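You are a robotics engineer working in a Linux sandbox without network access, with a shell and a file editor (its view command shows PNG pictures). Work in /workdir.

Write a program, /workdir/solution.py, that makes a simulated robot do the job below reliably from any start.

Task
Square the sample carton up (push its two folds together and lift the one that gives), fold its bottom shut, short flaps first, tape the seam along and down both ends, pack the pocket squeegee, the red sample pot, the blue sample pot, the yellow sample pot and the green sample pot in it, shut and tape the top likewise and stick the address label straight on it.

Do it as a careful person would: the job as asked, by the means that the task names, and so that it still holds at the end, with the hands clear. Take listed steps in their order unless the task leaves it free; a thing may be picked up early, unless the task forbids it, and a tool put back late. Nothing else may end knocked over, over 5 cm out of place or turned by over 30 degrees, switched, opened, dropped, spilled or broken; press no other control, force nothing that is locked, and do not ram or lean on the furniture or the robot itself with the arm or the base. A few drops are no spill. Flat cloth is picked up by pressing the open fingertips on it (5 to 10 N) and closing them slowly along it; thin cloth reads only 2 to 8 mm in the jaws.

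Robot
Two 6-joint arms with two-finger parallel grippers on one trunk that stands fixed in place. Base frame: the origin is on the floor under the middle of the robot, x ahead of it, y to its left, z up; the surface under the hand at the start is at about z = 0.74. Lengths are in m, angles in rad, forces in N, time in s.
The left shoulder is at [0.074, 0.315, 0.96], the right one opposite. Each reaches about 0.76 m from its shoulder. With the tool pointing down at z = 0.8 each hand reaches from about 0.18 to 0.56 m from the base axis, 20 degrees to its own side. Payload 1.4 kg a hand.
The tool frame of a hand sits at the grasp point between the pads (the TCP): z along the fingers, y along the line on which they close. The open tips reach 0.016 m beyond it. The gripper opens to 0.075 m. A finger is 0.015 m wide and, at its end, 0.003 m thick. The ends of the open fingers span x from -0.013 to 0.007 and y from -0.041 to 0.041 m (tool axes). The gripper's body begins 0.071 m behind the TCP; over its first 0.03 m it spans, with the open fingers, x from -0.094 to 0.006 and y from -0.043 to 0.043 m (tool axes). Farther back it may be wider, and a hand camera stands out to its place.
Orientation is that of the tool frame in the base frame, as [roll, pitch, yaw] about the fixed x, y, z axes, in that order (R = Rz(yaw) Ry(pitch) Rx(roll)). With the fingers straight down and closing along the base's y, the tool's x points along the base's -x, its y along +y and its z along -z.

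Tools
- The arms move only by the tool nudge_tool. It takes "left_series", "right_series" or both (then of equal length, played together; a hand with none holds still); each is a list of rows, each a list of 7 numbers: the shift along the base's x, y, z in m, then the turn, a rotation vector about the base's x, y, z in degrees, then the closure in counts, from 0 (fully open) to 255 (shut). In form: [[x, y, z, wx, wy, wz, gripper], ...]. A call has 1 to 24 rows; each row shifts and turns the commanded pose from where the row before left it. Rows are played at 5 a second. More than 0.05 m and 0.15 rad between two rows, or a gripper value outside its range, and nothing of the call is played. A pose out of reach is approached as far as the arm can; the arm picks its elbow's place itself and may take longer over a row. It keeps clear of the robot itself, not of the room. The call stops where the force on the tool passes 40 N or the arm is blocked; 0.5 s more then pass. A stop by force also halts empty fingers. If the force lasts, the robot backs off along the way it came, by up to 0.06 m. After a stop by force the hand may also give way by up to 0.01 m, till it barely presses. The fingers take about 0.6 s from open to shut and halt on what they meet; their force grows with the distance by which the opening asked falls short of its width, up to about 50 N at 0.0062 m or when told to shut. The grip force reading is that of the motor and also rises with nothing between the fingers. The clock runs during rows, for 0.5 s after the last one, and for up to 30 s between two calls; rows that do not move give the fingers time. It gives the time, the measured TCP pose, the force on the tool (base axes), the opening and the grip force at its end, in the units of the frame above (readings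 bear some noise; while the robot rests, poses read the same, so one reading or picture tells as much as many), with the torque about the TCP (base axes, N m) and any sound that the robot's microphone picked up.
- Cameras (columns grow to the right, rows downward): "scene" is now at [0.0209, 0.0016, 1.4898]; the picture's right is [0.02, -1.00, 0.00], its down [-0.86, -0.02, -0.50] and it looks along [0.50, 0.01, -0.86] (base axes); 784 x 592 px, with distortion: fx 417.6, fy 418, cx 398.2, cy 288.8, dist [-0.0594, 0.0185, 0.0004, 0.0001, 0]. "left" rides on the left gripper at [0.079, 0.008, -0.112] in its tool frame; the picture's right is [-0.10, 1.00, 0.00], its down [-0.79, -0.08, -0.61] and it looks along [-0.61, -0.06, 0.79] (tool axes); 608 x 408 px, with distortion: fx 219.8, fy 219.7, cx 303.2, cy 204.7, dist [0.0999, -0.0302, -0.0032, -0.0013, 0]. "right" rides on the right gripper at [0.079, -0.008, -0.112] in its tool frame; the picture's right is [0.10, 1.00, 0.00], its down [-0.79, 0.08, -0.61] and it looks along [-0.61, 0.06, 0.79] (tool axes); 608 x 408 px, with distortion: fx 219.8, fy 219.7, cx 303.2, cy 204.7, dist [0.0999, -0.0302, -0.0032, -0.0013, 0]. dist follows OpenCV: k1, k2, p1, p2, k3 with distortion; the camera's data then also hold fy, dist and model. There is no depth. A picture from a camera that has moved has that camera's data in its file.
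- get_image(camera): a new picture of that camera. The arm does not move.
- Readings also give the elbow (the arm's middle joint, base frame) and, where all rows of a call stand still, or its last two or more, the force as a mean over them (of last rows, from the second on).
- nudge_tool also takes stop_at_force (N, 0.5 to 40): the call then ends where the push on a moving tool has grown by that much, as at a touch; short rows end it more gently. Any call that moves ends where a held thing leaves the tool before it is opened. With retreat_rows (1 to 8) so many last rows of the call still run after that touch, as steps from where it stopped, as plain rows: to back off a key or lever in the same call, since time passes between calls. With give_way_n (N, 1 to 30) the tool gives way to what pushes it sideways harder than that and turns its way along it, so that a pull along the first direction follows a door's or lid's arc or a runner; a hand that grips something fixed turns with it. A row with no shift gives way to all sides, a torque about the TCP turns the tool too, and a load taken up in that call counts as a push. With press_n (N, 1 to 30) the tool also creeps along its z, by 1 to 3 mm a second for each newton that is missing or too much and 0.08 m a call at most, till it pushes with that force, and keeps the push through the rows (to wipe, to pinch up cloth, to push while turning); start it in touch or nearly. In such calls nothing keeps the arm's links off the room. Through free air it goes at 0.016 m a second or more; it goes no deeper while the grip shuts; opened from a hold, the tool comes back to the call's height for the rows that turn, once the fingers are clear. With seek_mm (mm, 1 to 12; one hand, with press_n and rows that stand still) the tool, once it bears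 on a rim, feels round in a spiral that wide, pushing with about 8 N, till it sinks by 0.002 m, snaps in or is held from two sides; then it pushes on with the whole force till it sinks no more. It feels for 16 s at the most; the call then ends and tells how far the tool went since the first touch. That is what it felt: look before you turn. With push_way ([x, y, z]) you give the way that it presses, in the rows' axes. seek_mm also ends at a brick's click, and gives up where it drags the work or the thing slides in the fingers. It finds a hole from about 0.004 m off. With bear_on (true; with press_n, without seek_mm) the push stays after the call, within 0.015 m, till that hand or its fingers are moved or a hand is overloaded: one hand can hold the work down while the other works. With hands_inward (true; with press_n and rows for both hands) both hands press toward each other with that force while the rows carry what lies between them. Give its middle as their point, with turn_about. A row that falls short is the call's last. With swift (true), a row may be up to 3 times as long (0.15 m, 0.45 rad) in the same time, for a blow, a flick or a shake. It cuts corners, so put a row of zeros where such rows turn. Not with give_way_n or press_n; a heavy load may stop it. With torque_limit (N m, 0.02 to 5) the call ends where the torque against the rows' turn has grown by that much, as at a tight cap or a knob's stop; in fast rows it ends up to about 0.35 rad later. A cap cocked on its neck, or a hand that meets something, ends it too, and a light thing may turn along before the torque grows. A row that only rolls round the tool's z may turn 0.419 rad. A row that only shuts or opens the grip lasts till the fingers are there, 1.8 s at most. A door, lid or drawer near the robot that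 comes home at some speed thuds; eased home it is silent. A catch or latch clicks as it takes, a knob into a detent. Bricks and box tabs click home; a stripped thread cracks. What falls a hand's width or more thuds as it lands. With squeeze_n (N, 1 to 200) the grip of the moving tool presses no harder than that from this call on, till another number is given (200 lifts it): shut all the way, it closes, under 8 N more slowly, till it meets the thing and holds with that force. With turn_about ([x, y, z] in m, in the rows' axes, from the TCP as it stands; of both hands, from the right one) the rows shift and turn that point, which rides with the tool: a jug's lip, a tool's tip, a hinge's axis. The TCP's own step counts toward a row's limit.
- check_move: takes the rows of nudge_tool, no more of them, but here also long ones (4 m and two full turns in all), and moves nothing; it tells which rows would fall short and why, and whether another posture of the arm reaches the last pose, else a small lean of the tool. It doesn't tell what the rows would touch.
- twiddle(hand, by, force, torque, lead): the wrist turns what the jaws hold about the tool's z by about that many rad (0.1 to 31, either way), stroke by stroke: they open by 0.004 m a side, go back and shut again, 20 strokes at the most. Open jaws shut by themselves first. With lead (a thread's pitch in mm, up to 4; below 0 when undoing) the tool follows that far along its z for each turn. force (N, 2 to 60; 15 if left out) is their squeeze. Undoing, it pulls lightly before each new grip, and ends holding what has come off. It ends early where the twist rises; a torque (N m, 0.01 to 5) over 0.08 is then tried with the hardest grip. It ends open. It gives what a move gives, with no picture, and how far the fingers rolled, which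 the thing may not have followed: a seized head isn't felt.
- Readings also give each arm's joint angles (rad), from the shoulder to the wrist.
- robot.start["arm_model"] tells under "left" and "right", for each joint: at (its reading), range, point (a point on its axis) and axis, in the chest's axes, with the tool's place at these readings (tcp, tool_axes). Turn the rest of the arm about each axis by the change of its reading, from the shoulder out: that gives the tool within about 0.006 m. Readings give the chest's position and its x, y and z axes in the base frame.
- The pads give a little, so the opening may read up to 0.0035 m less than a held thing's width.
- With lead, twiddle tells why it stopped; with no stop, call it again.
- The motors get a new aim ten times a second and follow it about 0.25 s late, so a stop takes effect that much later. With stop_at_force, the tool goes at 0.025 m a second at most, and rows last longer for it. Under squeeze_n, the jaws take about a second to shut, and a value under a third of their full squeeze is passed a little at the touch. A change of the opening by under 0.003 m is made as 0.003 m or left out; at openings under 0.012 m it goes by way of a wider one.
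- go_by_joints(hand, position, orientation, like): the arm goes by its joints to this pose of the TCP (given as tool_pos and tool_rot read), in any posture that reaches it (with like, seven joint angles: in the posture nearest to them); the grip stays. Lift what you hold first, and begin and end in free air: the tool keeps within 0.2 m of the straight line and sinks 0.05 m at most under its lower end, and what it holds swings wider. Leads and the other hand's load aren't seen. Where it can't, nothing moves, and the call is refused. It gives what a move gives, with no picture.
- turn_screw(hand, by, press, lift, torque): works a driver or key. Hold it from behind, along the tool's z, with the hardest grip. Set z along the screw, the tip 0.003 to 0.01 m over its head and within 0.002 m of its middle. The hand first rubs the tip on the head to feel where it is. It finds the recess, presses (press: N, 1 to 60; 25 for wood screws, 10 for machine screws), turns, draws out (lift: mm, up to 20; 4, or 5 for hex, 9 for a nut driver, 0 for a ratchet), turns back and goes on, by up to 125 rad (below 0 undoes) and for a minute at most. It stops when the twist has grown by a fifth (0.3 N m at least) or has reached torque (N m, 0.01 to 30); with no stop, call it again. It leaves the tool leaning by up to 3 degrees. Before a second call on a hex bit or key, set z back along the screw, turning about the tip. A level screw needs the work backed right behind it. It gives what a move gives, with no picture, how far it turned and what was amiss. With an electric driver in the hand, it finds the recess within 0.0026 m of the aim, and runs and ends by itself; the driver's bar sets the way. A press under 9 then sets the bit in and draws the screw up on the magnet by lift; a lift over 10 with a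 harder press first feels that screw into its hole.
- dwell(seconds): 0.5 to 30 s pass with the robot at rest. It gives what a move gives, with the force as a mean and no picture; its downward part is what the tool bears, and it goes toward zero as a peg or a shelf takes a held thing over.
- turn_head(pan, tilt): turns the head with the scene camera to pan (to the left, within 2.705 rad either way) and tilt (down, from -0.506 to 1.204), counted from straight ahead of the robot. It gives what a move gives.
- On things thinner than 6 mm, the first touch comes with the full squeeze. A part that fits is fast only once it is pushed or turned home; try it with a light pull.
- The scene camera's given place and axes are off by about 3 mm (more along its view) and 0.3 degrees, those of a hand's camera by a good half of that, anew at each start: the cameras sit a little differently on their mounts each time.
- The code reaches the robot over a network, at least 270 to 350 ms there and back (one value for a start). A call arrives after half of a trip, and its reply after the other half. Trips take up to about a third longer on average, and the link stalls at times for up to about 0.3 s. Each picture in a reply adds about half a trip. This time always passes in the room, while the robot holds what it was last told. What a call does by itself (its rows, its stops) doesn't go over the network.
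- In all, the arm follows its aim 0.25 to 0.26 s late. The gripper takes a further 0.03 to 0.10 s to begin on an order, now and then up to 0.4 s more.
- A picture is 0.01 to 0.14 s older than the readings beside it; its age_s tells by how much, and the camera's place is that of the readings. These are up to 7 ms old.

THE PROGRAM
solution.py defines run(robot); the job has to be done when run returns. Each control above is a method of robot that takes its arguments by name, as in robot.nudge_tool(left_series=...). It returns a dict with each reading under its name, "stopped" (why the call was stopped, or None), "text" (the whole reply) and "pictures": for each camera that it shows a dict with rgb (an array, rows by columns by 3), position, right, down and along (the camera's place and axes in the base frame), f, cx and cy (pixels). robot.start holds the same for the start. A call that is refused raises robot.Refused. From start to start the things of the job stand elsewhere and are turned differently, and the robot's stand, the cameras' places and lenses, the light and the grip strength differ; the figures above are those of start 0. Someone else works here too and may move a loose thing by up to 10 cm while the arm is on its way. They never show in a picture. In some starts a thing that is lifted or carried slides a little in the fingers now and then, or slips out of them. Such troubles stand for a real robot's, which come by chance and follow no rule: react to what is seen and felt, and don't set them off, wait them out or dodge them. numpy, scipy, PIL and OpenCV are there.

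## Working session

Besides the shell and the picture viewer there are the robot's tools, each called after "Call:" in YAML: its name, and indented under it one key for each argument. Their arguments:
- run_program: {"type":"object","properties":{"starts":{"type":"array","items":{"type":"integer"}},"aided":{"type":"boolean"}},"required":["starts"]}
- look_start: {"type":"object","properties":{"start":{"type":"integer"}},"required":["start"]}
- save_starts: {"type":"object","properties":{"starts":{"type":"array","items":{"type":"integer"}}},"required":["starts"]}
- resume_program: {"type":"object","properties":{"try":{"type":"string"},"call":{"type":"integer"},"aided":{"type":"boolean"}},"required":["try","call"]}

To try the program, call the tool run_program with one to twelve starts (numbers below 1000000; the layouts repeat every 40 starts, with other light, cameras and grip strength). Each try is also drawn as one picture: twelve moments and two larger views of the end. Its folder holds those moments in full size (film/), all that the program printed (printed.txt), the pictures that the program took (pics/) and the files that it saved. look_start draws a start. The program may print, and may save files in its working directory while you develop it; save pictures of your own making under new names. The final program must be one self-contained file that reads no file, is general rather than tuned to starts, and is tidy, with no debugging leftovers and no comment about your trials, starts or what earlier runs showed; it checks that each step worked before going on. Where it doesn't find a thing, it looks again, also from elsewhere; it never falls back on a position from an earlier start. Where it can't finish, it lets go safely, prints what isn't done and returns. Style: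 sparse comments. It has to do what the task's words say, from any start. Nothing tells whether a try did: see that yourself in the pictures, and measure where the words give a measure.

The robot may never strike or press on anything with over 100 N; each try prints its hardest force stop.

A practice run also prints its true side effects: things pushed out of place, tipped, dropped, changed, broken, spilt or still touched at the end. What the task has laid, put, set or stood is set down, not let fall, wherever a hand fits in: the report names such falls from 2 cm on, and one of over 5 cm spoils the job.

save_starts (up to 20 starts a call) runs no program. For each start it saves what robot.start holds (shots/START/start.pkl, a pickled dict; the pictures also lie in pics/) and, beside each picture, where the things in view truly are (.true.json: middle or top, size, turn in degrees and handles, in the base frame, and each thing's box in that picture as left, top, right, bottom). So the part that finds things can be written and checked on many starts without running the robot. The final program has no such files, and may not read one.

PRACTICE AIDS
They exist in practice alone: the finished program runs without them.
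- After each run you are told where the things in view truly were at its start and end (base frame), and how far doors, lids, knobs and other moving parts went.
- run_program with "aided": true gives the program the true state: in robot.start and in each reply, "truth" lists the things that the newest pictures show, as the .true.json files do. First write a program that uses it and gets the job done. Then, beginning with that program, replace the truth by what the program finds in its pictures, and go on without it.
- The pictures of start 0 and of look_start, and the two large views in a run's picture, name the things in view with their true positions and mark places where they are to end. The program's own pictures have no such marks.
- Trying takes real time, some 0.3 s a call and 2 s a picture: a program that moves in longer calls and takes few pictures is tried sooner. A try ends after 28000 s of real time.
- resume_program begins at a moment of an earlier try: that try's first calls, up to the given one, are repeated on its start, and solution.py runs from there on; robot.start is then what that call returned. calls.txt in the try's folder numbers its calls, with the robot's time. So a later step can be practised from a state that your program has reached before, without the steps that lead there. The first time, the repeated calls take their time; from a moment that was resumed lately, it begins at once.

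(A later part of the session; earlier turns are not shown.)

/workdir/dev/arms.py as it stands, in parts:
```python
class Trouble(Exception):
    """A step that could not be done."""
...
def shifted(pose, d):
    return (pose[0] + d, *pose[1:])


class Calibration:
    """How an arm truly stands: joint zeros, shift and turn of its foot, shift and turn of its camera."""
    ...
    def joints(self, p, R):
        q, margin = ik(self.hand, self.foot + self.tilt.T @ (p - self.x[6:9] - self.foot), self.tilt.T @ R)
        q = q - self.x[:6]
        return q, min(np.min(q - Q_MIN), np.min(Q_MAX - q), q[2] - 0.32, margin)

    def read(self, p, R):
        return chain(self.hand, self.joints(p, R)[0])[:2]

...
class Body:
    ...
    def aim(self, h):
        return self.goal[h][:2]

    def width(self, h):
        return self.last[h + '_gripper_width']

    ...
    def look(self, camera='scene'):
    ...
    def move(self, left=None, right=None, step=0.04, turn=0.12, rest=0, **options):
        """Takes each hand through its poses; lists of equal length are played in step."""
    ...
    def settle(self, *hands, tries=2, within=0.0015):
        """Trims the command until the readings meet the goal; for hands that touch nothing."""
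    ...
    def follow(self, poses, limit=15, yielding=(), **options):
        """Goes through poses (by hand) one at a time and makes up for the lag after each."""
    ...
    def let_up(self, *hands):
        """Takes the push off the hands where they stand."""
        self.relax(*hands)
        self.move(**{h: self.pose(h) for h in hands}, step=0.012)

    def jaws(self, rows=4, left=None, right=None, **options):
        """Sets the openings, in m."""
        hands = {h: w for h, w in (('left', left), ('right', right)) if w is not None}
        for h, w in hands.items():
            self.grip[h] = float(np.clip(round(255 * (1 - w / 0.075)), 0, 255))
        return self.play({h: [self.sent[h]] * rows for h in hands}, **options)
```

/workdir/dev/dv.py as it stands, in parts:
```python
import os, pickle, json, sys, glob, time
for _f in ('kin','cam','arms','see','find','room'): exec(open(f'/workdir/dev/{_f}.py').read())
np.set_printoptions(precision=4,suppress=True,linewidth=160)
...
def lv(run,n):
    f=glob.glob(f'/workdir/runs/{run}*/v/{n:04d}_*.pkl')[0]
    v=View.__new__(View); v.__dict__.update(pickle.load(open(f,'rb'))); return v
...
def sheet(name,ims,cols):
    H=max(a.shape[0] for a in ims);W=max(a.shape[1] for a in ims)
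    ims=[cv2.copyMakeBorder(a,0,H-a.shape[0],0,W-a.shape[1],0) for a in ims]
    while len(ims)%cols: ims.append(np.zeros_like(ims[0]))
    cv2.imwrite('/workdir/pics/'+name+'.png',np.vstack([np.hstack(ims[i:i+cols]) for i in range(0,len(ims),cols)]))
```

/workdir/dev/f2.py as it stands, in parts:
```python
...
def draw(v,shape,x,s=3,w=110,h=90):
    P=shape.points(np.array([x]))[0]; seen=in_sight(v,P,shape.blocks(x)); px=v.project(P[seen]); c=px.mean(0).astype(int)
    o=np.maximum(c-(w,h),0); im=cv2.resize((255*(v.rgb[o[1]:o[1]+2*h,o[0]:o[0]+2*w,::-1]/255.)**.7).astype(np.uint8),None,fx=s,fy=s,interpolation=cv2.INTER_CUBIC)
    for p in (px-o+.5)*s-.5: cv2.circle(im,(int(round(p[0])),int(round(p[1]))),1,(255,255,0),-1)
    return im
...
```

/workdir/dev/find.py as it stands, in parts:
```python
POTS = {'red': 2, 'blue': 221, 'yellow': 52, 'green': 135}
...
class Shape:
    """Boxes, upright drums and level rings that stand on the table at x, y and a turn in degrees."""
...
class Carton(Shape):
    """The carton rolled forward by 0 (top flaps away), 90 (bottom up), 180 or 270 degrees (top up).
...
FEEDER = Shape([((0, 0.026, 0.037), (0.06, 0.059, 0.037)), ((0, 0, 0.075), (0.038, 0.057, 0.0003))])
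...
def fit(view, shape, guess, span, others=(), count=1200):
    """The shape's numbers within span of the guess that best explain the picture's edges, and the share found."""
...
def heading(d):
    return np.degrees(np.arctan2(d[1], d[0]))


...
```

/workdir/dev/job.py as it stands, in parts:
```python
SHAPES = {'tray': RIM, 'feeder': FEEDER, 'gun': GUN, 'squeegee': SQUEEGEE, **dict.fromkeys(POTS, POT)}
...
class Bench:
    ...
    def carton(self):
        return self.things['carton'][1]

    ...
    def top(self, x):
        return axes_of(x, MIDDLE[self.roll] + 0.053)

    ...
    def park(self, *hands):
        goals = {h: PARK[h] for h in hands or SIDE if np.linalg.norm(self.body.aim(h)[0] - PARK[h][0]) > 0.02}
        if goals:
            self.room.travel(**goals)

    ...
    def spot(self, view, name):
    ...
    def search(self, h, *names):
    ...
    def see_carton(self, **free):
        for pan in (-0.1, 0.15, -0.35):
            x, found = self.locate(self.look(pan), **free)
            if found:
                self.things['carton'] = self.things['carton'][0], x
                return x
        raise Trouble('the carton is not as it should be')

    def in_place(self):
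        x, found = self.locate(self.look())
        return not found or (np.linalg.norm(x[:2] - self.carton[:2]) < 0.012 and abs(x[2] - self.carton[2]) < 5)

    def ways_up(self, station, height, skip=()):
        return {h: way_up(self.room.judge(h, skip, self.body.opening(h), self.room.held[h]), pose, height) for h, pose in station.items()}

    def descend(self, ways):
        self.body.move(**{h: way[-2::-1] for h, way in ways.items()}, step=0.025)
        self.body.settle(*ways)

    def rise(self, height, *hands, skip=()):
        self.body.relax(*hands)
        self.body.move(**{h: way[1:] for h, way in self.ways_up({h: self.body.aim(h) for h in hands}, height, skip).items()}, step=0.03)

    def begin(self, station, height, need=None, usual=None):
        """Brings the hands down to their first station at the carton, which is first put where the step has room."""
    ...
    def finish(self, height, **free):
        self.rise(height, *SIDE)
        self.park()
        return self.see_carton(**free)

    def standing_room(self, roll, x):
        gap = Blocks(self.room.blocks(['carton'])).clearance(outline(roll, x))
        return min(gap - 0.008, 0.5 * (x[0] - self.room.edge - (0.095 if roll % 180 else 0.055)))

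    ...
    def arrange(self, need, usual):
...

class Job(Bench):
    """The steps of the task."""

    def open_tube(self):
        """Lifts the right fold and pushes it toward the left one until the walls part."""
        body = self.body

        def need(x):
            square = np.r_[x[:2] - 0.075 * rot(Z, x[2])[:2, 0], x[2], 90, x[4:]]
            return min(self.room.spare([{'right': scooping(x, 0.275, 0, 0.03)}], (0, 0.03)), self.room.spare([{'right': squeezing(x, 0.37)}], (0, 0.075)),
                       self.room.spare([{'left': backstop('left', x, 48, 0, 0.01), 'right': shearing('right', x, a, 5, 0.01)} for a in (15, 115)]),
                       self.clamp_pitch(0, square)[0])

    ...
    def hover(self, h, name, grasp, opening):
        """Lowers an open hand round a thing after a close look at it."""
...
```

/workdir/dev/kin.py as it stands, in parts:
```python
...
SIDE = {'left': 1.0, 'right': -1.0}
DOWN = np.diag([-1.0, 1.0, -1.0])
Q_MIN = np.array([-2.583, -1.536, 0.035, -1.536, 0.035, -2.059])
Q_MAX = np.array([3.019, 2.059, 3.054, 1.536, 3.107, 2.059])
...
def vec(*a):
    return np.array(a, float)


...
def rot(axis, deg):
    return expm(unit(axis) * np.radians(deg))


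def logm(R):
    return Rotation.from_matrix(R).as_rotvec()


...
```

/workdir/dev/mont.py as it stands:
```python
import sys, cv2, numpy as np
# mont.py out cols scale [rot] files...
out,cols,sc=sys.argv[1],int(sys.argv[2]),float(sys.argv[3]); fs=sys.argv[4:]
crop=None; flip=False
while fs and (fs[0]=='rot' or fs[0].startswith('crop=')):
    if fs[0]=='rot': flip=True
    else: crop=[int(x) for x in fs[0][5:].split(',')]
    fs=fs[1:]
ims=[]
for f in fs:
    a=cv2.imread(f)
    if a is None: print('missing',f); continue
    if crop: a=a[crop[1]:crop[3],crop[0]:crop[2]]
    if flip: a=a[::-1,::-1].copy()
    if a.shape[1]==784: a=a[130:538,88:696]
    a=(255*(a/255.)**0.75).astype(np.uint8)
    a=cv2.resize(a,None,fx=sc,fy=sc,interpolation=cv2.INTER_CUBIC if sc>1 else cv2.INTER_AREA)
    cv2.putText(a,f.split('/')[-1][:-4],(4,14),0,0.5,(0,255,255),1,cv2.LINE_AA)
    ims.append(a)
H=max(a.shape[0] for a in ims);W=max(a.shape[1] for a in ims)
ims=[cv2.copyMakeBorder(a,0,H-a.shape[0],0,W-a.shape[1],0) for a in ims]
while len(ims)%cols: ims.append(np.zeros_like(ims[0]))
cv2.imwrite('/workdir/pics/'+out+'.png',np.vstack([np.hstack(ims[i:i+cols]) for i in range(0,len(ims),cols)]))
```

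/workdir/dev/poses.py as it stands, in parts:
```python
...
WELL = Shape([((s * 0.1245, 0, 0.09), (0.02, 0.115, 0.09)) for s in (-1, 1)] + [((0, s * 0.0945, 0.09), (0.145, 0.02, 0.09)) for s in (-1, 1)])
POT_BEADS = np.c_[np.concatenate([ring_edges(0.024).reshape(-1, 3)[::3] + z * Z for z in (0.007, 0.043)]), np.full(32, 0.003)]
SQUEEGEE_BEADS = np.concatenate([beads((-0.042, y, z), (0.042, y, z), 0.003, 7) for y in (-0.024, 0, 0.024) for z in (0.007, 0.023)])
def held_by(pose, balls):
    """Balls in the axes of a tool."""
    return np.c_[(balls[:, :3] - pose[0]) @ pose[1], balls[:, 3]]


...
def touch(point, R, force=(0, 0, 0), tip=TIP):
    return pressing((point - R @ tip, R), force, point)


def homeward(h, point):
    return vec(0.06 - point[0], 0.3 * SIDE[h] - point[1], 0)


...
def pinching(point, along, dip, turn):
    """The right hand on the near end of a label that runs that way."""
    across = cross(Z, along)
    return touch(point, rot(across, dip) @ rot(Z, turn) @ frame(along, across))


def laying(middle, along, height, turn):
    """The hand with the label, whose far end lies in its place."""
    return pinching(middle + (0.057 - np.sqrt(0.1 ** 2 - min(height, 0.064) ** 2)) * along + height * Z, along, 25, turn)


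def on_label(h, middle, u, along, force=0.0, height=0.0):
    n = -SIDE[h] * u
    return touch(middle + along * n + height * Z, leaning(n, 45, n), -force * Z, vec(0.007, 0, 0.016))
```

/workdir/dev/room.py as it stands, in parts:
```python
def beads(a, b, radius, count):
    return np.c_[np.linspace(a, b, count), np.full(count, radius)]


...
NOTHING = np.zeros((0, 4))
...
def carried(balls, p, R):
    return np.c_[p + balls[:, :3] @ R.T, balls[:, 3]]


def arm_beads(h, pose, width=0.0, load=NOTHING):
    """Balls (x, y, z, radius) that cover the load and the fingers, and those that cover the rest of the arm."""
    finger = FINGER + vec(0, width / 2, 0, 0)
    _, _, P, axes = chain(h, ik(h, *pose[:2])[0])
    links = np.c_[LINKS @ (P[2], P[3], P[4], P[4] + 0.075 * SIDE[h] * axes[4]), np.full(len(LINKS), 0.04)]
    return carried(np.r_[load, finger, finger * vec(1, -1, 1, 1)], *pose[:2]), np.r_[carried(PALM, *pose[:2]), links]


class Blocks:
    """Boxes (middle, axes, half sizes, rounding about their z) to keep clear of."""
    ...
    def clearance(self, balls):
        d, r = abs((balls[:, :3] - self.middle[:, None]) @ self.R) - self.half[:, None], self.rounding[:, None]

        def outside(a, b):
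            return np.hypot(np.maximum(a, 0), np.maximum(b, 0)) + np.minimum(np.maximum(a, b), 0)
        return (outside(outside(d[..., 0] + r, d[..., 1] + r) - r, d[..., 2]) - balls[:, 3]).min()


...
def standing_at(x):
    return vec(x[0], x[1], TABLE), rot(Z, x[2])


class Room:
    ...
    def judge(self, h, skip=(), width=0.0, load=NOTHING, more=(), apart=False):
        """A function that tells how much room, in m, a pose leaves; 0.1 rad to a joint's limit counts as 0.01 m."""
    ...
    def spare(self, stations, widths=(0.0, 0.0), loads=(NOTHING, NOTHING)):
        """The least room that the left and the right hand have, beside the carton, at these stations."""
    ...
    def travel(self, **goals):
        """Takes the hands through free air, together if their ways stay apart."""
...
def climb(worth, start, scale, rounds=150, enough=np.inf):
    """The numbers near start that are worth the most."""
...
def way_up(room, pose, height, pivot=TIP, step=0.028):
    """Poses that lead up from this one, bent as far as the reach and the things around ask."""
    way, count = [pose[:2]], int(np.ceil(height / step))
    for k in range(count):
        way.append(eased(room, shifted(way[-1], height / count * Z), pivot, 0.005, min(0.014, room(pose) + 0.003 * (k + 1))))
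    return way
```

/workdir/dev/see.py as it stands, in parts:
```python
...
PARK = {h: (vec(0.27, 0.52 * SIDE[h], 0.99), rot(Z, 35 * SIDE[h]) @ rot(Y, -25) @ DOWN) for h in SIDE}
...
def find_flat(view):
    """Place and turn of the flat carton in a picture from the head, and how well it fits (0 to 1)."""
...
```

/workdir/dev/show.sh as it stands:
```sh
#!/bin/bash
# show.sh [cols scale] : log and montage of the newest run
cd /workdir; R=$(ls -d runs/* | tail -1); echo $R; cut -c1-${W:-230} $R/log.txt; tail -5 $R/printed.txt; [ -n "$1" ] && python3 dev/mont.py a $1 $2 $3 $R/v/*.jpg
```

```bash
cd /workdir/dev
python3 - <<'E'
s=open('job.py').read()
s=s.replace('''class Job(Bench):
    """The steps of the task."""
''','''class Folder(Bench):
    """Squares the carton, folds its flaps and tapes them."""
''')
open('job.py','w').write(s)
E
cat > pack.py <<'E'


PINCH = vec(-0.003, 0, 0.008)
FLOOR = 0.008
# Place in the carton (along, across), then the hand's turn, roll and pitch there, and the way in which to pack tight.
SLOTS = {'squeegee': ((-0.04, 0, 10, 0, 2), (-1, 0)),
         'red': ((0.072, 0.036, 14, 15, 42), (0.8, 0.6)), 'blue': ((0.072, -0.036, -14, -15, 42), (0.8, -0.6)),
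         'yellow': ((0.016, 0.036, 0, 15, 6), (0.8, 0.6)), 'green': ((0.016, -0.036, 0, -15, 6), (0.8, -0.6))}
LABEL = Shape([((0, 0, 0.1063), (0.057, 0.038, 0.0003))])


def tilted(turn, roll, pitch):
    return rot(Z, turn) @ rot(X, roll) @ rot(Y, -pitch) @ DOWN


def aligned(name, x, turn):
    """The thing's place with the turn that it takes on between jaws of that turn."""
    return vec(x[0], x[1], turn if name in POTS else turn + (x[2] - turn + 90) // 180 * 180)


def gripping(name, x, turn, roll, pitch):
    o, C = standing_at(x)
    R = tilted(turn, roll, pitch)
    if name in POTS:
        return o + 0.037 * Z - R @ PINCH, R
    ahead = C[:, 0] * np.sign(C[:, 0] @ rot(Z, turn)[:, 0])
    return o + 0.033 * ahead + (0.016 + 0.03 * abs(R[2, 1])) * Z - R @ PINCH, R


def beads_of(name, x):
    return carried(POT_BEADS if name in POTS else SQUEEGEE_BEADS, *standing_at(x))


class Job(Folder):
    """Packs and labels the carton."""

    def plan_grip(self, name, x, pitch):
        """The hand's turn, roll and pitch for a thing, as near to that pitch as there is room, and that room."""
        room = self.room.judge('left', [name], 0.068)

        def worth(d):
            askew = abs(aligned(name, x, d[0])[2] - x[2]) % 360 if name not in POTS else 0.0
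            askew = min(askew, 360 - askew)
            return (min(room(gripping(name, x, *d)), 0.006) - 0.00002 * (abs(d[2] - pitch) + askew + 3 * abs(d[1]))
                    - 0.0005 * (max(0, abs(d[2] - pitch) - 12) / 8 + max(0, askew - 20) + max(0, abs(d[1]) - 15)))
        turns = range(-110, 111, 20) if name in POTS else (x[2] + 90) % 180 - 90 + vec(-180, 0, 180)
        radial = heading(-homeward('left', x))
        starts = sorted(((t, 0, p) for t in turns for p in (pitch, pitch + 12, 30)), key=lambda d: 1e-6 * abs(d[0] - radial) - worth(d))
        best = max((climb(worth, d, (15, 5, 8), 90, 0.0059) for d in starts[:2]), key=worth)
        return best, room(gripping(name, x, *best))

    def pick(self, name, pitch):
        """Lifts a thing with the left hand. Gives the hand's angles, or nothing if the thing did not come along."""
        body, plans = self.body, []

        def grasp(x):
            plans.append(self.plan_grip(name, x, pitch)[0])
            return gripping(name, x, *plans[-1])
        pose = self.hover('left', name, grasp, 0.068)
        body.jaws(left=0, rows=7, squeeze_n=14)
        x = aligned(name, self.things.pop(name)[1], plans[-1][0])
        self.room.held['left'] = held_by(pose, beads_of(name, x))
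        self.upright = pose[1].T @ rot(Z, x[2])
        self.rise(0.08, 'left', skip=['tray'])
        return plans[-1] if self.has_hold() else None

    def has_hold(self):
        if 0.044 < self.body.width('left') < 0.062:
            return True
        self.room.held['left'] = NOTHING
        return False

    def release(self, opening):
        self.body.jaws(left=opening)
        self.room.held['left'] = NOTHING

    def bring_near(self, name, angles, pitch):
        """Sets the held thing down where the hand can take it anew at that pitch."""
        room, load, spots = self.room.judge('left', width=0.068), self.room.held['left'], []
        blocks = Blocks(self.room.blocks())
        for reach in np.arange(0.28, 0.5, 0.025):
            for turn in range(-50, 61, 6):
                x = vec(*vec(0.06, 0.3) + reach * rot(Z, turn)[:2, 0], turn)
                gaps = blocks.clearance(beads_of(name, x)) - 0.01, 0.3 * (x[0] - self.room.edge - 0.05)
                if min(gaps) > 0:
                    spots.append((min(*gaps, room(gripping(name, x, turn, *angles[1:])), room(gripping(name, x, turn, 0, pitch)), 0.015) - 0.00002 * abs(turn), x))
        if not spots:
            raise Trouble(f'no free place to take the {name} anew')
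        x = max(spots, key=lambda spot: spot[0])[1]
        pose = shifted(gripping(name, x, x[2], *angles[1:]), -0.003 * Z)
        ways = self.ways_up({'left': pose}, 0.085)
        self.room.travel(left=ways['left'][-1])
        if self.has_hold():
            self.descend({'left': ways['left'][1:]})
            self.body.move(left=pose, step=0.008)
            self.things[name] = SHAPES[name], vec(*(pose[0] + pose[1] @ load[:, :3].mean(0))[:2], heading((pose[1] @ self.upright)[:, 0]))
            self.release(0.068)
            self.rise(0.08, 'left', skip=[name])
            return True
        return False

    def inside(self, x):
        """The carton's walls and flaps, and what has been packed."""
        o, C = standing_at(x)
        return WELL.blocks(x[:3]) + [(p + 0.004 * Z, *rest) for name, y in self.packed.items()
                                     for p, *rest in SHAPES[name].blocks((*(o + C @ vec(y[0], y[1], 0))[:2], x[2] + y[2]))]

    def plan_release(self, name, x):
        """Poses that lead up from where the held thing is set down in the carton, and its place there."""
        (start, pull), load, (o, C) = SLOTS[name], self.room.held['left'], standing_at(x)
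        around = self.inside(x)
        room, blocks = self.room.judge('left', ['carton'], 0.061, more=around), Blocks(around)

        def pose_at(d):
            R = C @ tilted(*d[2:])
            balls = carried(load, np.zeros(3), R)
            return o + C @ vec(d[0], d[1], FLOOR) - vec(*balls[:, :2].mean(0), (balls[:, 2] - balls[:, 3]).min()), R

        def worth(d):
            pose = pose_at(d)
            tilt = np.degrees(np.arccos(min(1.0, (pose[1] @ self.upright)[2, 2])))
            tight = min(room(pose) - 0.004, 0) + min(blocks.clearance(carried(load, *pose)) - 0.002, 0)
            return 4 * tight + d[:2] @ pull - 0.0001 * tilt - 0.002 * max(0, tilt - 18) - (name not in POTS) * 0.2 * abs(d[1])
        d = start
        for size in (1.0, 0.4):
            d = climb(worth, d, size * vec(0.008, 0.008, 10, 6, 6), 250)
        pose = pose_at(d)
        way = way_up(self.room.judge('left', ['carton'], 0.061, load, around), pose, 0.19, PINCH, 0.021)
        return way, vec(d[0], d[1], heading((C.T @ pose[1] @ self.upright)[:, 0]))

    def put_in(self, name):
        body = self.body
        for _ in range(4):
            x = self.carton
            way, place = self.plan_release(name, x)
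            self.room.travel(left=way[-1])
            if self.in_place():
                break
            self.park('left')
            self.see_carton()
        if not self.has_hold():
            return False
        for part in (way[5:], way[2:6]):
            self.descend({'left': part})
        if not self.has_hold():
            body.move(left=way[3:], step=0.025)
            return False
        nudge = standing_at(x)[1] @ vec(*SLOTS[name][1], 0) * 0.003
        body.move(left=[way[1], way[0], shifted(way[0], nudge)], step=0.008)
        self.release(0.062)
        body.move(left=way[1:], step=0.02)
        view = body.look('left')
        self.park('left')
        x = self.see_carton()
        o, C = standing_at(x)
        view.p = view.p - 0.004 * Z
        seen, share = fit(view, SHAPES[name], (*(o + C @ vec(place[0], place[1], 0))[:2], x[2] + place[2]), (0.015, 0.015, 0 if name in POTS else 12), self.inside(x))
        self.packed[name] = vec(*(C.T @ (standing_at(seen)[0] - o))[:2], seen[2] - x[2]) if share > 0.5 else place
        return True

    def packing_room(self, x):
        o, C = standing_at(x)
        poses = [touch(o + C @ vec(s, w, height), C @ tilted(0, 400 * w, pitch))
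                 for s, w, height, pitch in ((-0.01, 0, 0.012, 0), (0.015, 0, 0.09, 6), (0.02, 0.036, 0.03, 4), (0.02, -0.036, 0.03, 4), (0.075, 0, 0.03, 42))]
        return self.room.spare([{'left': pose} for pose in poses])

    def pack(self, name):
        pitch = SLOTS[name][0][4]
        self.arrange(self.packing_room, (0.36, -0.04, -62))
        for _ in range(6):
            angles = self.pick(name, pitch)
            if angles is None:
                self.search('left', name)
            elif abs(angles[2] - pitch) > 16 or abs(angles[1]) > 8:
                if not self.bring_near(name, angles, pitch):
                    self.search('left', name)
            elif self.put_in(name):
                return self.body.jaws(left=0, rows=1, squeeze_n=200)
            else:
                self.search('left', name)
        raise Trouble(f'the {name} could not be packed')

    def label_grip(self, x, more=()):
        """The room for the hand at the label's end, and its dip and turn."""
        o, C = standing_at(x)
        room = self.room.judge('right', ['feeder', 'carton'], 0.03, more=[FEEDER.blocks(x)[0], *more])
        options = [(min(0.008, *(room(pinching(o + 0.075 * Z - back * C[:, 1], C[:, 1], dip, turn)) for back in (0.043, 0.088)))
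                    - 0.00005 * (abs(dip - 28) + abs(turn - 9)), dip, turn) for dip in (28, 36, 44) for turn in (9, 0, 22, -12)]
        return max(options)

    def label_place(self, x):
        c, u, w = self.top(x)
        return c - 0.034 * w, u

    def labelling_room(self, x):
        middle, u = self.label_place(x)
        o, C = standing_at(self.things['feeder'][1])
        _, dip, turn = self.grip_for_label
        hand = np.concatenate(arm_beads('right', pinching(o + 0.075 * Z - 0.07 * C[:, 1], C[:, 1], dip, turn), 0.03))
        stations = [{'right': laying(middle, -u, 0.075, turn)}, {'right': shifted(laying(middle, -u, 0.008, turn), 0.03 * u)},
                    {h: on_label(h, middle, u, 0.05, 5) for h in SIDE}]
        return min(self.room.spare(stations, (0.045, 0.045)), Blocks(Carton(270).blocks(x)).clearance(hand) - 0.01)

    def peel(self):
        body = self.body
        for _ in range(3):
            self.search('right', 'feeder')
            o, C = standing_at(self.things['feeder'][1])
            _, dip, turn = self.label_grip(self.things['feeder'][1], Carton(270).blocks(self.carton))
            along, end = C[:, 1], o + 0.075 * Z - 0.043 * C[:, 1]
            body.jaws(right=0.04, rows=1)
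            ways = self.ways_up({'right': pinching(end - 0.03 * along, along, dip, turn)}, 0.08)
            self.room.travel(right=ways['right'][-1])
            self.descend(ways)
            body.move(right=pinching(end, along, dip, turn), step=0.01)
            body.settle('right')
            body.jaws(right=0)
            body.move(right=[pinching(end - back * along + up * Z, along, dip, turn) for back, up in ((0.012, 0.003), (0.03, 0.012), (0.045, 0.04), (0.045, 0.08))], step=0.006)
            body.move(right=pinching(end - 0.045 * along + 0.16 * Z, along, 30, turn), step=0.015)
            if self.holds_label():
                return turn
        raise Trouble('the label could not be peeled off')

    def holds_label(self):
        self.body.look('right')
        return True

    def label(self):
        body = self.body
        self.grip_for_label = self.label_grip(self.things['feeder'][1])
        self.arrange(self.labelling_room, (0.41, -0.06, -90))
        turn = self.peel()
        p, R = pinching(np.zeros(3), X, 25, turn)
        self.room.held['right'] = held_by((p, R), np.concatenate([beads((0.02, y, -0.01), (0.075, y, -0.062), 0.012, 4) for y in (-0.03, 0, 0.03)]))

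        def over(x):
            middle, u = self.label_place(x)
            return {'right': laying(middle, -u, 0.08, turn)}
        middle, u = self.label_place(self.begin(over, 0.04))
        body.move(right=[laying(middle, -u, height, turn) for height in (0.062, 0.045, 0.025, 0.008)], step=0.006)
        self.room.held['right'] = NOTHING
        body.jaws(left=0.045, rows=1)
        self.room.travel(left=on_label('left', middle, u, 0.02, 0, 0.07))
        body.move(left=on_label('left', middle, u, 0.02, 0, 0.015))
        body.settle('left')
        body.follow([{'left': on_label('left', middle, u, 0.02, force)} for force in (2, 5)], limit=4, yielding=['left'], step=0.008)
        body.jaws(right=0.012)
        body.move(right=[shifted(laying(middle, -u, 0.01, turn), 0.03 * u), shifted(laying(middle, -u, 0.05, turn), 0.035 * u)], step=0.008)
        body.jaws(right=0.045, rows=1)
        body.move(right=[on_label('right', middle, u, 0.03, 0, 0.06), on_label('right', middle, u, 0.012, 0, 0.02)], step=0.025)
        body.settle('right')
        body.follow([{'left': on_label('left', middle, u, 0.02, 5), 'right': on_label('right', middle, u, 0.012, 5)}] +
                    [{h: on_label(h, middle, u, along, 5) for h in SIDE} for along in (0.025, 0.038, 0.052)], limit=4, yielding=SIDE, step=0.008)
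        body.let_up(*SIDE)
        self.finish(0.06)

    def let_go(self):
        self.park()

    def steps(self):
        closing = [('fold the short {} flaps', self.fold_short), ('fold the long {} flaps', self.fold_long), ('tape the {}', self.tape)]
        return ([('look round', self.take_stock), ('square the carton', self.square_up), ('turn it bottom up', self.roll_over)]
                + [(text.format('bottom'), step) for text, step in closing] + [('lay it on its side', self.roll_over), ('stand it upright', self.roll_over)]
                + [(f'pack the {name}' + ' pot' * (name in POTS), lambda name=name: self.pack(name)) for name in SLOTS]
                + [(text.format('top'), step) for text, step in closing] + [('stick the label on', self.label)])


def run(robot):
    job = Job(robot)
    steps = job.steps()
    for i, (_, step) in enumerate(steps):
        try:
            step()
        except (Trouble, robot.Refused) as trouble:
            job.let_go()
            print(f'Stopped, as {trouble}. Not done:', '; '.join(text for text, _ in steps[i:]))
            return
E
cat > dbg.py <<'E'


import pickle, time, os, sys, traceback
np.set_printoptions(precision=4, suppress=True, linewidth=200)
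LOG = open('log.txt', 'w')
RESUME, STOP, T0 = None, 99, time.time()


def log(*a):
    print(*a, file=LOG, flush=True)


class Counted:
    def __init__(self, robot, n=0):
        self._r, self.n, self.start, self.Refused = robot, n, robot.start, robot.Refused
        self.truth = {t['name']: t for t in robot.start.get('truth') or []}
        self.fresh = []

    def __getattr__(self, name):
        f = getattr(self._r, name)

        def g(**kw):
            r = f(**kw)
            self.n += 1
            if r.get('truth'):
                self.fresh = [t['name'] for t in r['truth']]
                self.truth.update({t['name']: t for t in r['truth']})
            if name != 'get_image':
                extra = [l[:150] for l in r['text'].split('\n') if not l.startswith(('time_s', 'left_', 'right_', 'chest', 'head pan', 'left joints', 'right joints', 'stops so far', 'heard: rip'))]
                if any(extra):
                    log(f'  #{self.n} {name}', extra)
                TRACE.write(f'#{self.n} {name} {sys._getframe(2).f_code.co_name} {callers()} {state(JOB.body, r)} {"RIP" * ("rip" in r["text"].split())}\n'); TRACE.flush()
            return r
        return g


TRACE = open('trace.txt', 'w')


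def callers():
    f, out = sys._getframe(2), []
    while f:
        if isinstance(f.f_locals.get('self'), Bench) and not f.f_code.co_name.startswith(('_', '<')): out.append(f.f_code.co_name)
        f = f.f_back
    return '<'.join(out[:3])


def state(b, r):
    b.last, s = r if 'left_tool_pos' in r else b.last, ''
    for h in SIDE:
        (p, R), (p0, R0) = b.pose(h), b.aim(h)
        if np.linalg.norm(p0 - PARK[h][0]) > .01:
            s += f' | {h[0]} {(p * 1000).round().astype(int)} lag {((p - p0) * 1000).round().astype(int)} {np.degrees(np.linalg.norm(logm(R @ R0.T))):.0f}d F {np.array(b.last[h + "_force"]).round().astype(int)} w{b.width(h) * 1000:.0f}'
    return f't={b.last["time_s"]:.0f}' + s


def _wrap(owner, name, after):
    f = owner[name] if isinstance(owner, dict) else getattr(owner, name)

    def _g(*a, **k):
        r = f(*a, **k)
        after(r, *a, **k)
        return r
    owner.__setitem__(name, _g) if isinstance(owner, dict) else setattr(owner, name, _g)


def _saved(v, b, camera='scene'):
    v.n = n = b.robot.n
    v.truth = {k: b.robot.truth[k] for k in b.robot.fresh}
    os.makedirs('v', exist_ok=True)
    v.things = {k: (getattr(s, 'roll', None), x) for k, (s, x) in JOB.things.items()}
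    pickle.dump(v.__dict__, open(f'v/{n:04d}_{camera}.pkl', 'wb'))


def truth_of(view):
    T = view.truth
    ang = ' '.join(''.join(w[0] for w in k[14:].split()).replace('f', 'F', 1 if 'front' in k else 0).rstrip('f') + f"={T[k]['now']:.0f}" for k in sorted(T) if 'now' in T[k] and abs(T[k]['now']) > 1.5)
    P = {k[14:].split()[0]: vec(*T[k]['centre']) for k in T if k.endswith('wall')}
    if 'sample carton' in T: P['front'] = vec(*T['sample carton']['centre'])
    for a, b, turn in (('left', 'right', 0), ('front', 'back', None)):
        if a in P and b in P:
            return f'{((P[a] + P[b]) * 500).round().astype(int)} {heading(P[b] - P[a]):.1f} {ang}'
    return ang


def fx(x):
    return '[' + ' '.join(f'{v:.0f}' for v in np.multiply(x[:2], 1000)) + ' ' + ' '.join(f'{v:.1f}' if i < 2 else f'{v:.0f}' for i, v in enumerate(x[2:])) + ']'


SHARES = []
_wrap(Body, 'look', _saved)
_wrap(globals(), 'fit', lambda r, *a, **k: SHARES.append(round(r[1], 2)))


def _located(r, job, view, **free):
    log(f'  #{view.n} {callers().split("<")[0]} {fx(r[0])} {"" if r[1] else "NOT FOUND"} {SHARES[-3:]} | T {truth_of(view)}'); SHARES.clear()


TRUE_NAME = {'gun': 'red tape gun', 'feeder': 'address label', 'squeegee': 'pocket squeegee', 'tray': 'goods tray', **{c: c + ' sample pot' for c in POTS}}


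def off(job, name):
    t, x = job.body.robot.truth.get(TRUE_NAME[name]), job.things[name][1]
    return f'{name} {fx(x)}' + (f' err {fx((*(x[:2] - t["centre"][:2]), ((x[2] - t["yaw"] + 180) % 360 - 180) * (name not in POTS)))}' if t else '')


def _moved(r, b, left=None, right=None, **kw):
    for h, w in (('left', left), ('right', right)):
        if w is None: continue
        w = w if isinstance(w, list) else [w]
        ms = [b.cal[h].joints(*p[:2]) for p in w]
        k = int(np.argmin([m for _, m in ms])); q, m = ms[k]
        if m < 0.055:
            log(f'  !! #{b.robot.n} {callers()} {h} margin {m:.2f} at {k}/{len(w)} j{int(np.argmin(np.minimum(q - Q_MIN, Q_MAX - q))) + 1}')


def _arranged(r, job, need, usual):
    log(f'  arranged {fx(job.carton[:3])} need {need(job.carton) * 1000:.0f} stand {job.standing_room(job.roll, job.carton) * 1000:.0f}')


def _packed(r, job, name):
    o, C = standing_at(job.carton); T = job.body.robot.truth
    log(f'  put_in {r} {SHARES}', {k: (fx(y), fx((*(C.T @ (vec(*T[TRUE_NAME[k]]['centre']) - o))[:2], T[TRUE_NAME[k]]['centre'][2] * 1000, T[TRUE_NAME[k]]['tilt'])) if TRUE_NAME[k] in T else '') for k, y in job.packed.items()})


def _released(r, job, name, x):
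    way, place = r; C = standing_at(x)[1]
    room = job.room.judge('left', ['carton'], 0.061, job.room.held['left'], job.inside(x))
    log(f'  release {fx(place)} hand {Rotation.from_matrix(C.T @ way[0][1] @ DOWN).as_euler("ZXY", degrees=True).round() * (1, 1, -1)} room {[round(room(p) * 1000) for p in way]}')


_wrap(Bench, 'locate', _located)
_wrap(Bench, 'search', lambda r, job, h, *names: log('  search', '; '.join(off(job, n) for n in names)))
_wrap(Bench, 'arrange', _arranged)
_wrap(Folder, 'hover', lambda r, job, h, name, *a: log(f'  #{job.body.robot.n} hover', off(job, name), SHARES[-1:]))
_wrap(Job, 'plan_grip', lambda r, job, name, *a: log(f'  grip {name} {r[0].round()} room {r[1] * 1000:.0f}'))
_wrap(Job, 'plan_release', _released)
_wrap(Job, 'put_in', _packed)
_wrap(Body, 'move', _moved)
_wrap(Room, 'route', lambda r, room, h, goal: r[1] < -0.004 and log(f'  !! route {h} {callers()} {r[1] * 1000:.0f}'))


def keep(job, i):
    b = job.body
    d = {k: v for k, v in b.__dict__.items() if k not in ('robot', 'cal', 'last')}
    more = {k: v for k, v in job.__dict__.items() if k not in ('body', 'room', 'things')}
    things = {k: (getattr(s, 'roll', None), x) for k, (s, x) in job.things.items()}
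    room = {k: v for k, v in job.room.__dict__.items() if k not in ('body', 'things')}
    pickle.dump((d, {h: c.x for h, c in b.cal.items()}, b.robot.n, b.robot.truth, more, things, room), open(f'state_{i}.pkl', 'wb'))


def run(robot):
    global JOB
    JOB = job = Job(Counted(robot))
    b, first = job.body, 0
    if RESUME:
        first = RESUME[1]
        d, cal, b.robot.n, b.robot.truth, more, things, room = pickle.load(open(f'/workdir/runs/{RESUME[0]}/state_{first}.pkl', 'rb'))
        b.__dict__.update(d); job.__dict__.update(more); job.room.__dict__.update(room)
        b.cal = {h: Calibration(h, x) for h, x in cal.items()}
        job.things.update({k: (SHAPES[k] if r is None else Carton(r), x) for k, (r, x) in things.items()})
    for i, (text, step) in list(enumerate(job.steps()))[first:STOP]:
        keep(job, i)
        log(f'== {i} {text} call {b.robot.n} t={b.last["time_s"]:.0f} real {time.time() - T0:.0f}')
        try:
            step()
            if i == 0: log('  edge', round(job.room.edge, 3), 'poster', [p[0].round(3) for p in job.room.fixed[2:]])
        except Exception:
            log(traceback.format_exc()[-900:])
            return
    keep(job, i + 1)
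    log(f'== end call {b.robot.n} t={b.last["time_s"]:.0f} real {time.time() - T0:.0f}')
E
cat > build.sh <<'E'
#!/bin/bash
# build.sh [run step [stop]] : development build ; build.sh final
cd /workdir/dev; P="kin.py cam.py arms.py see.py find.py room.py poses.py job.py pack.py"
if [ "$1" = final ]; then cat $P > ../solution.py; else cat $P dbg.py > ../solution.py
[ -n "$2" ] && [ "$1" != - ] && { R=$(basename $(ls -d ../runs/$1* | head -1)); echo "RESUME = '$R', $2" >> ../solution.py; grep -h "^== $2 \|^== end" ../runs/$R/log.txt; }
[ -n "$3" ] && echo "STOP = $3" >> ../solution.py; [ -n "$4" ] && cat $4 >> ../solution.py; fi; python3 -m py_compile ../solution.py
E
sed -i "s/for _f in ('kin','cam','arms','see','find','room')/for _f in ('kin','cam','arms','see','find','room','poses','job','pack')/" dv.py
./build.sh - 0 3; python3 -m pyflakes ../solution.py 2>&1 | head
```

```text
python3.13: No module named pyflakes
```

Call:
run_program:
  starts: [16]
  aided: true

```text
start 16: the program ran to its end; ended at 176 s after 89 calls; force stops 1, the hardest at 42 N; side effects: none; picture: runs/047_start16/film.png
truly, at the start (base frame, m): sample carton middle [0.407, -0.03, 0.742], turned -85.0 degrees; pocket squeegee middle [0.456, 0.258, 0.755], turned 105.0 degrees; sample carton inside top [0.363, -0.034, 0.818], turned -85.0 degrees; red sample pot middle [0.387, 0.2, 0.765], turned 90.0 degrees; blue sample pot middle [0.37, 0.285, 0.765], turned 99.0 degrees; yellow sample pot middle [0.304, 0.183, 0.765], turned 108.0 degrees; green sample pot middle [0.287, 0.268, 0.765], turned 117.0 degrees; address label middle [0.483, -0.394, 0.815], turned -91.0 degrees; sample carton front bottom flap middle [0.319, -0.038, 0.742], turned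 to 0.0 degrees (shut 90.0, open 0.0); sample carton left bottom flap middle [0.32, -0.007, 0.748], turned to 0.0 degrees (shut 90.0, open 0.0); sample carton back bottom flap middle [0.331, -0.187, 0.751], turned to 0.0 degrees (shut 90.0, open 0.0); goods tray middle [0.379, 0.243, 0.746], turned 102.0 degrees; sample carton left wall middle [0.405, 0.0, 0.748], turned to 2.0 degrees (shut 90.0, open 0.0); sample carton back wall middle [0.419, -0.18, 0.751], turned to 178.0 degrees (shut 90.0, open 0.0); sample carton left top flap middle [0.49, 0.006, 0.748], turned to 0.0 degrees (shut 90.0, open 0.0); sample carton front top flap middle [0.496, -0.023, 0.742], turned to 0.0 degrees (shut 90.0, open 0.0)
truly, at the end (base frame, m): sample carton middle [0.414, -0.043, 0.742], turned -97.0 degrees; pocket squeegee middle [0.456, 0.258, 0.755], turned 105.0 degrees; sample carton inside top [0.369, -0.037, 0.818], turned -97.0 degrees; red sample pot middle [0.387, 0.2, 0.765], turned 90.0 degrees; blue sample pot middle [0.37, 0.285, 0.765], turned 99.0 degrees; yellow sample pot middle [0.304, 0.183, 0.765], turned 108.0 degrees; green sample pot middle [0.287, 0.268, 0.765], turned 117.0 degrees; address label middle [0.483, -0.393, 0.815], turned -91.0 degrees; red tape gun middle [0.407, -0.555, 0.769], turned 7.0 degrees; label feeder middle [0.509, -0.394, 0.777], turned -91.0 degrees; goods tray middle [0.379, 0.243, 0.746], turned 102.0 degrees; sample carton right wall middle [0.391, -0.222, 0.744], turned to 2.0 degrees (shut 90.0, open 0.0); sample carton back bottom flap middle [0.306, -0.18, 0.751], turned to 0.0 degrees (shut 90.0, open 0.0); sample carton back wall middle [0.394, -0.191, 0.751], turned to 178.0 degrees (shut 90.0, open 0.0); sample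 carton right top flap middle [0.475, -0.232, 0.744], turned to -0.0 degrees (shut 90.0, open 0.0); sample carton back top flap middle [0.483, -0.203, 0.751], turned to 0.0 degrees (shut 90.0, open 0.0)
truly, parts that move: sample carton front bottom flap turns from 90 (shut) to 0 (open) degrees: 0 at the start, 0 to 0 on the way, 0 at the end; sample carton left bottom flap turns from 90 (shut) to 0 (open) degrees: 0 at the start, 0 to 0 on the way, 0 at the end; sample carton back bottom flap turns from 90 (shut) to 0 (open) degrees: 0 at the start, 0 to 0 on the way, 0 at the end; sample carton left wall turns from 90 (shut) to 0 (open) degrees: 2 at the start, 2 to 2 on the way, 2 at the end; sample carton back wall turns from 90 (shut) to 0 (open) degrees: 178 at the start, 178 to 178 on the way, 178 at the end; sample carton left top flap turns from 90 (shut) to 0 (open) degrees: 0 at the start, 0 to 0 on the way, 0 at the end; sample carton front top flap turns from 90 (shut) to 0 (open) degrees: 0 at the start, 0 to 0 on the way, 0 at the end; sample carton back top flap turns from 90 (shut) to 0 (open) degrees: 0 at the start, 0 to 0 on the way, 0 at the end
```

```bash
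cd /workdir/dev; ./show.sh
```

```text
runs/047_start16
== 0 look round call 0 t=0 real 0
  search red [382 195 0.0] err [-5 -5 -0.0]; blue [365 278 0.0] err [-5 -7 -0.0]; yellow [299 177 0.0] err [-5 -6 -0.0]; green [282 261 0.0] err [-5 -7 -0.0]; squeegee [452 252 105.2] err [-4 -6 0.2]; tray [372 235 101.6] err [-7 
  search feeder [475 -392 -90.7] err [-8 2 0.3]; gun [401 -552 9.0] err [-6 3 2.0]
  edge 0.212 poster [array([ 0.637, -0.125,  0.87 ])]
== 1 square the carton call 37 t=83 real 74
  #41 in_place [405 -107 -85.4 2.0 0 0 0 0] NOT FOUND [1.0, 0.94, 0.96] | T [ 413 -105  746] -85.4 bw=178 lw=2
  #54 see_carton [403 -120 -94.7 2.0 0 0 0 0]  [] | T [ 410 -118  746] -95.0 bw=178
  #57 in_place [403 -120 -94.8 2.0 0 0 0 0] NOT FOUND [] | T [ 410 -118  746] -95.0 bw=178 lw=2
  #69 see_carton [396 -119 -97.3 2.0 0 0 0 0]  [] | T [ 404 -117  746] -97.7 bw=178
  arranged [396 -119 -97.3] need -12 stand 22
  #72 in_place [396 -119 -97.3 2.0 0 0 0 0]  [] | T [ 404 -117  746] -97.7 bw=178 lw=2
  #76 nudge_tool ['stopped in row 5 (right hand): the force on the tool passed its limit at 42 N (the readings are from after the stop); the commanded pose is now the me']
  #85 see_carton [396 -119 -97.3 14.0 0 0 0 0] NOT FOUND [0.0, 0.0] | T [ 404 -117  746] -97.7 bw=178
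  #87 see_carton [396 -119 -97.3 14.0 0 0 0 0] NOT FOUND [0.0, 0.0] | T [ 404 -117  746] -97.7 bw=178
  #89 see_carton [396 -119 -97.3 14.0 0 0 0 0] NOT FOUND [0.0, 0.0] | T [ 404 -117  746] -97.7 bw=178
Traceback (most recent call last):
  File "solution.py", line 2160, in run
    step()
    ~~~~^^
  File "solution.py", line 1522, in square_up
    self.open_tube()
    ~~~~~~~~~~~~~~^^
  File "solution.py", line 1502, in open_tube
    self.finish(0.08, walls=12)
    ~~~~~~~~~~~^^^^^^^^^^^^^^^^
  File "solution.py", line 1383, in finish
    return self.see_carton(**free)
           ~~~~~~~~~~~~~~~^^^^^^^^
  File "solution.py", line 1349, in see_carton
    raise Trouble('the carton is not as it should be')
<run_path>.Trouble: the carton is not as it should be
```

```bash
cd /workdir/dev; R=../runs/047_start16; sed -n '/^#40 /,$p' $R/trace.txt | grep -v "arrive\|turn_head" | cut -d' ' -f1,4- | cut -c1-190 | sed -n '1,12p;22,32p'; cat > ov.py <<'E'
from dv import *
# ov.py run n... : crops round the carton with the expected model
from f2 import draw
ims=[]
for n in sys.argv[2:]:
    v=lv(sys.argv[1],int(n)); r,x=v.things['carton']
    im=draw(v,Carton(r),x,2,130,100) if v.name=='scene' else cv2.resize(v.rgb[::-1,::-1,::-1],(520,349),interpolation=cv2.INTER_AREA)
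    cv2.putText(im,n,(3,14),0,0.5,(0,255,255),1); ims.append(im)
sheet('b',ims,min(3,len(ims)))
E
python3 ov.py 047 41 72 85
```

```text
#42 descend<begin<slide t=95 | l [392 -18 782] lag [ 1 -3  3] 1d F [0 2 2] w0 | r [ 406 -194  783] lag [2 1 2] 1d F [-2 -1  2] w0 
#43 descend<begin<slide t=96 | l [389 -16 778] lag [-1  0 -2] 0d F [-4  5  1] w0 | r [ 404 -194  781] lag [1 0 0] 0d F [2 1 0] w0 
#44 descend<begin<slide t=98 | l [390 -14 778] lag [-1  1 -1] 0d F [-1  0  0] w0 | r [ 404 -193  781] lag [0 1 0] 0d F [-1  0  1] w0 
#45 slide<arrange<begin t=99 | l [385 -10 766] lag [-6  5  1] 2d F [0 1 7] w0 | r [ 397 -196  769] lag [-7 -1  3] 1d F [0 0 7] w0 
#46 slide<arrange<begin t=101 | l [384 -11 766] lag [-8  8  1] 2d F [-4  4  8] w0 | r [ 396 -195  769] lag [14  3  3] 3d F [4 1 3] w0 
#47 slide<arrange<begin t=102 | l [393 -20 766] lag [1 5 1] 1d F [-4  5  8] w0 | r [ 367 -202  769] lag [ 7 -1  3] 1d F [4 1 2] w0 
#48 slide<arrange<begin t=103 | l [395 -23 766] lag [4 2 2] 1d F [0 1 6] w0 | r [ 362 -203  769] lag [ 2 -1  2] 1d F [ 2 -2  2] w0 
#49 slide<arrange<begin t=104 | l [395 -23 766] lag [4 2 1] 1d F [-2  3  8] w0 | r [ 362 -203  769] lag [ 1 -1  2] 1d F [2 0 3] w0 
#50 slide<arrange<begin t=105 | l [395 -24 766] lag [4 1 2] 1d F [3 1 6] w0 | r [ 360 -203  769] lag [ 0 -1  2] 1d F [1 0 3] w0 
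#51 slide<arrange<begin t=107 | l [397 -23 768] lag [2 1 1] 0d F [-1  3  1] w0 | r [ 361 -204  769] lag [1 0 0] 0d F [0 1 1] w0 
#52 rise<finish<slide t=108 | l [396 -23 831] lag [ 1  1 -5] 0d F [ 0  1 -1] w0 | r [ 357 -205  835] lag [-3 -2 -4] 1d F [-1  0 -2] w0 
#53 park<finish<slide t=113 
#65 slide<arrange<begin t=132 | l [393 -24 766] lag [1 1 1] 0d F [2 1 5] w0 | r [ 361 -201  769] lag [1 1 2] 0d F [3 0 4] w0 
#66 slide<arrange<begin t=133 | l [394 -24 768] lag [2 0 2] 0d F [-3  2 -2] w0 | r [ 362 -202  769] lag [1 0 0] 1d F [ 1 -1  0] w0 
#67 rise<finish<slide t=135 | l [393 -23 831] lag [ 0  1 -5] 0d F [ 0  0 -2] w0 | r [ 359 -203  834] lag [-2 -2 -5] 1d F [ 4  1 -2] w0 
#68 park<finish<slide t=139 
#70 begin<open_tube<square_up t=142 
#71 begin<open_tube<square_up t=145 | l [410  80 851] lag [1 1 0] 0d F [-8  2  0] w0 | r [ 349 -315  859] lag [ 1  1 -3] 1d F [-2  1  0] w30 
#73 descend<begin<open_tube t=148 | l [411  79 773] lag [3 0 1] 0d F [0 0 2] w0 | r [ 351 -315  812] lag [ 4  0 30] 3d F [-6 -1 16] w29 
#74 descend<begin<open_tube t=149 | l [408  79 771] lag [-1  1 -1] 0d F [ 1 -1  0] w0 | r [ 352 -315  811] lag [ 4  0 29] 3d F [-10   0  24] w28 
#75 descend<begin<open_tube t=150 | l [408  79 771] lag [-1  0 -1] 0d F [1 0 0] w0 | r [ 352 -315  809] lag [ 5  1 27] 2d F [-12  -4  28] w28 
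#76 open_tube<square_up t=152 | l [407  77 755] lag [0 6 4] 0d F [-1  0  0] w0 | r [ 351 -312  819] lag [  0 -31  59] 4d F [0 0 2] w30 
#77 open_tube<square_up t=154 | l [407  77 755] lag [0 0 0] 0d F [0 0 0] w0 | r [ 360 -304  808] lag [  7 -28  14] 5d F [ -9 -14  20] w29 
```

View /workdir/pics/b.png

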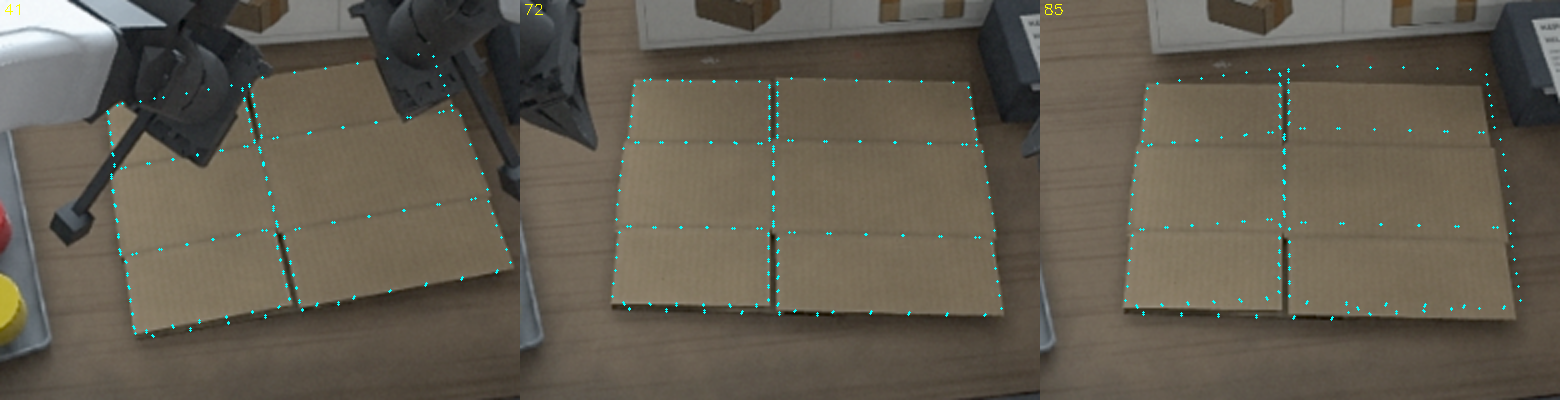

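```bash
cd /workdir/dev; cat > c1.py <<'E'
from dv import *
run=sys.argv[1]
d,cal,*_=pickle.load(open(glob.glob(f'/workdir/runs/{run}*/state_1.pkl')[0],'rb'))
print('head',(d['head'][:3]*1000).round(1),np.degrees(d['head'][3:]).round(2))
for h in cal: print(h,np.degrees(cal[h][:6]).round(1),(cal[h][6:9]*1000).round(1),np.degrees(cal[h][9:12]).round(2),(cal[h][12:15]*1000).round(1))
fs=sorted(glob.glob(f'/workdir/runs/{run}*/v/*scene.pkl'))[:4]
for f in fs[1:]:
    v=lv(run,int(f[-14:-10])); T=v.truth
    for tag in ('cal','given'):
        if tag=='given': v.p,v.R=v.given
        out=''
        for name,shape in [(c+' sample pot',POT) for c in ('red','green')]+[('pocket squeegee',SQUEEGEE),('address label',FEEDER),('red tape gun',GUN)]:
            if name in T:
                t=T[name]; x,s=fit(v,shape,(*t['centre'][:2],t['yaw']),(.012,.012,4*(shape is not POT))); out+=f' {name[:5]} {((x[:2]-t["centre"][:2])*1000).round()}'
        x,s=find_flat(v); t=T['sample carton']; out+=f' flat {((x[:2]-t["centre"][:2])*1000).round()}'
        print(v.n,tag,out)
E
python3 c1.py 047
```

```text
head [-0.4  0.9  4.8] [-0.04 -0.09 -0.  ]
left [-0.1  0.5  0.4  2.4  0.4  0. ] [ 0.9 -2.9  1. ] [ 0.19 -0.17  0.03] [-0.5  0.4  2.2]
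right [-0.3  0.1  0.1  1.3 -1.2 -0.1] [-3.7 -2.8 -2.2] [-0.17 -0.43 -0.08] [ 0.6  1.1 -2.4]
33 cal  red s [-8. -2.] green [-8. -3.] pocke [-7. -2.] addre [-8. -2.] red t [-5. -1.] flat [-8. -2.]
33 given  red s [-7. -2.] green [-8. -3.] pocke [-5. -2.] addre [-6. -6.] red t [-5. -6.] flat [-7. -4.]
35 cal  red s [-5. -6.] green [-5. -7.] pocke [-4. -6.] addre [-4. -6.] red t [-16.  12.] flat [-5. -6.]
35 given  red s [-3. -6.] green [-4. -7.] pocke [-1. -7.] addre [ -2. -12.] red t [ 5. 20.] flat [ -3. -11.]
37 cal  red s [-9.  1.] green [-8. -1.] pocke [-7.  1.] addre [-8.  1.] red t [-7.  3.] flat [-8.  0.]
37 given  red s [-8.  1.] green [-9.  0.] pocke [-6.  1.] addre [-7. -2.] red t [-6. -2.] flat [-8. -1.]
```

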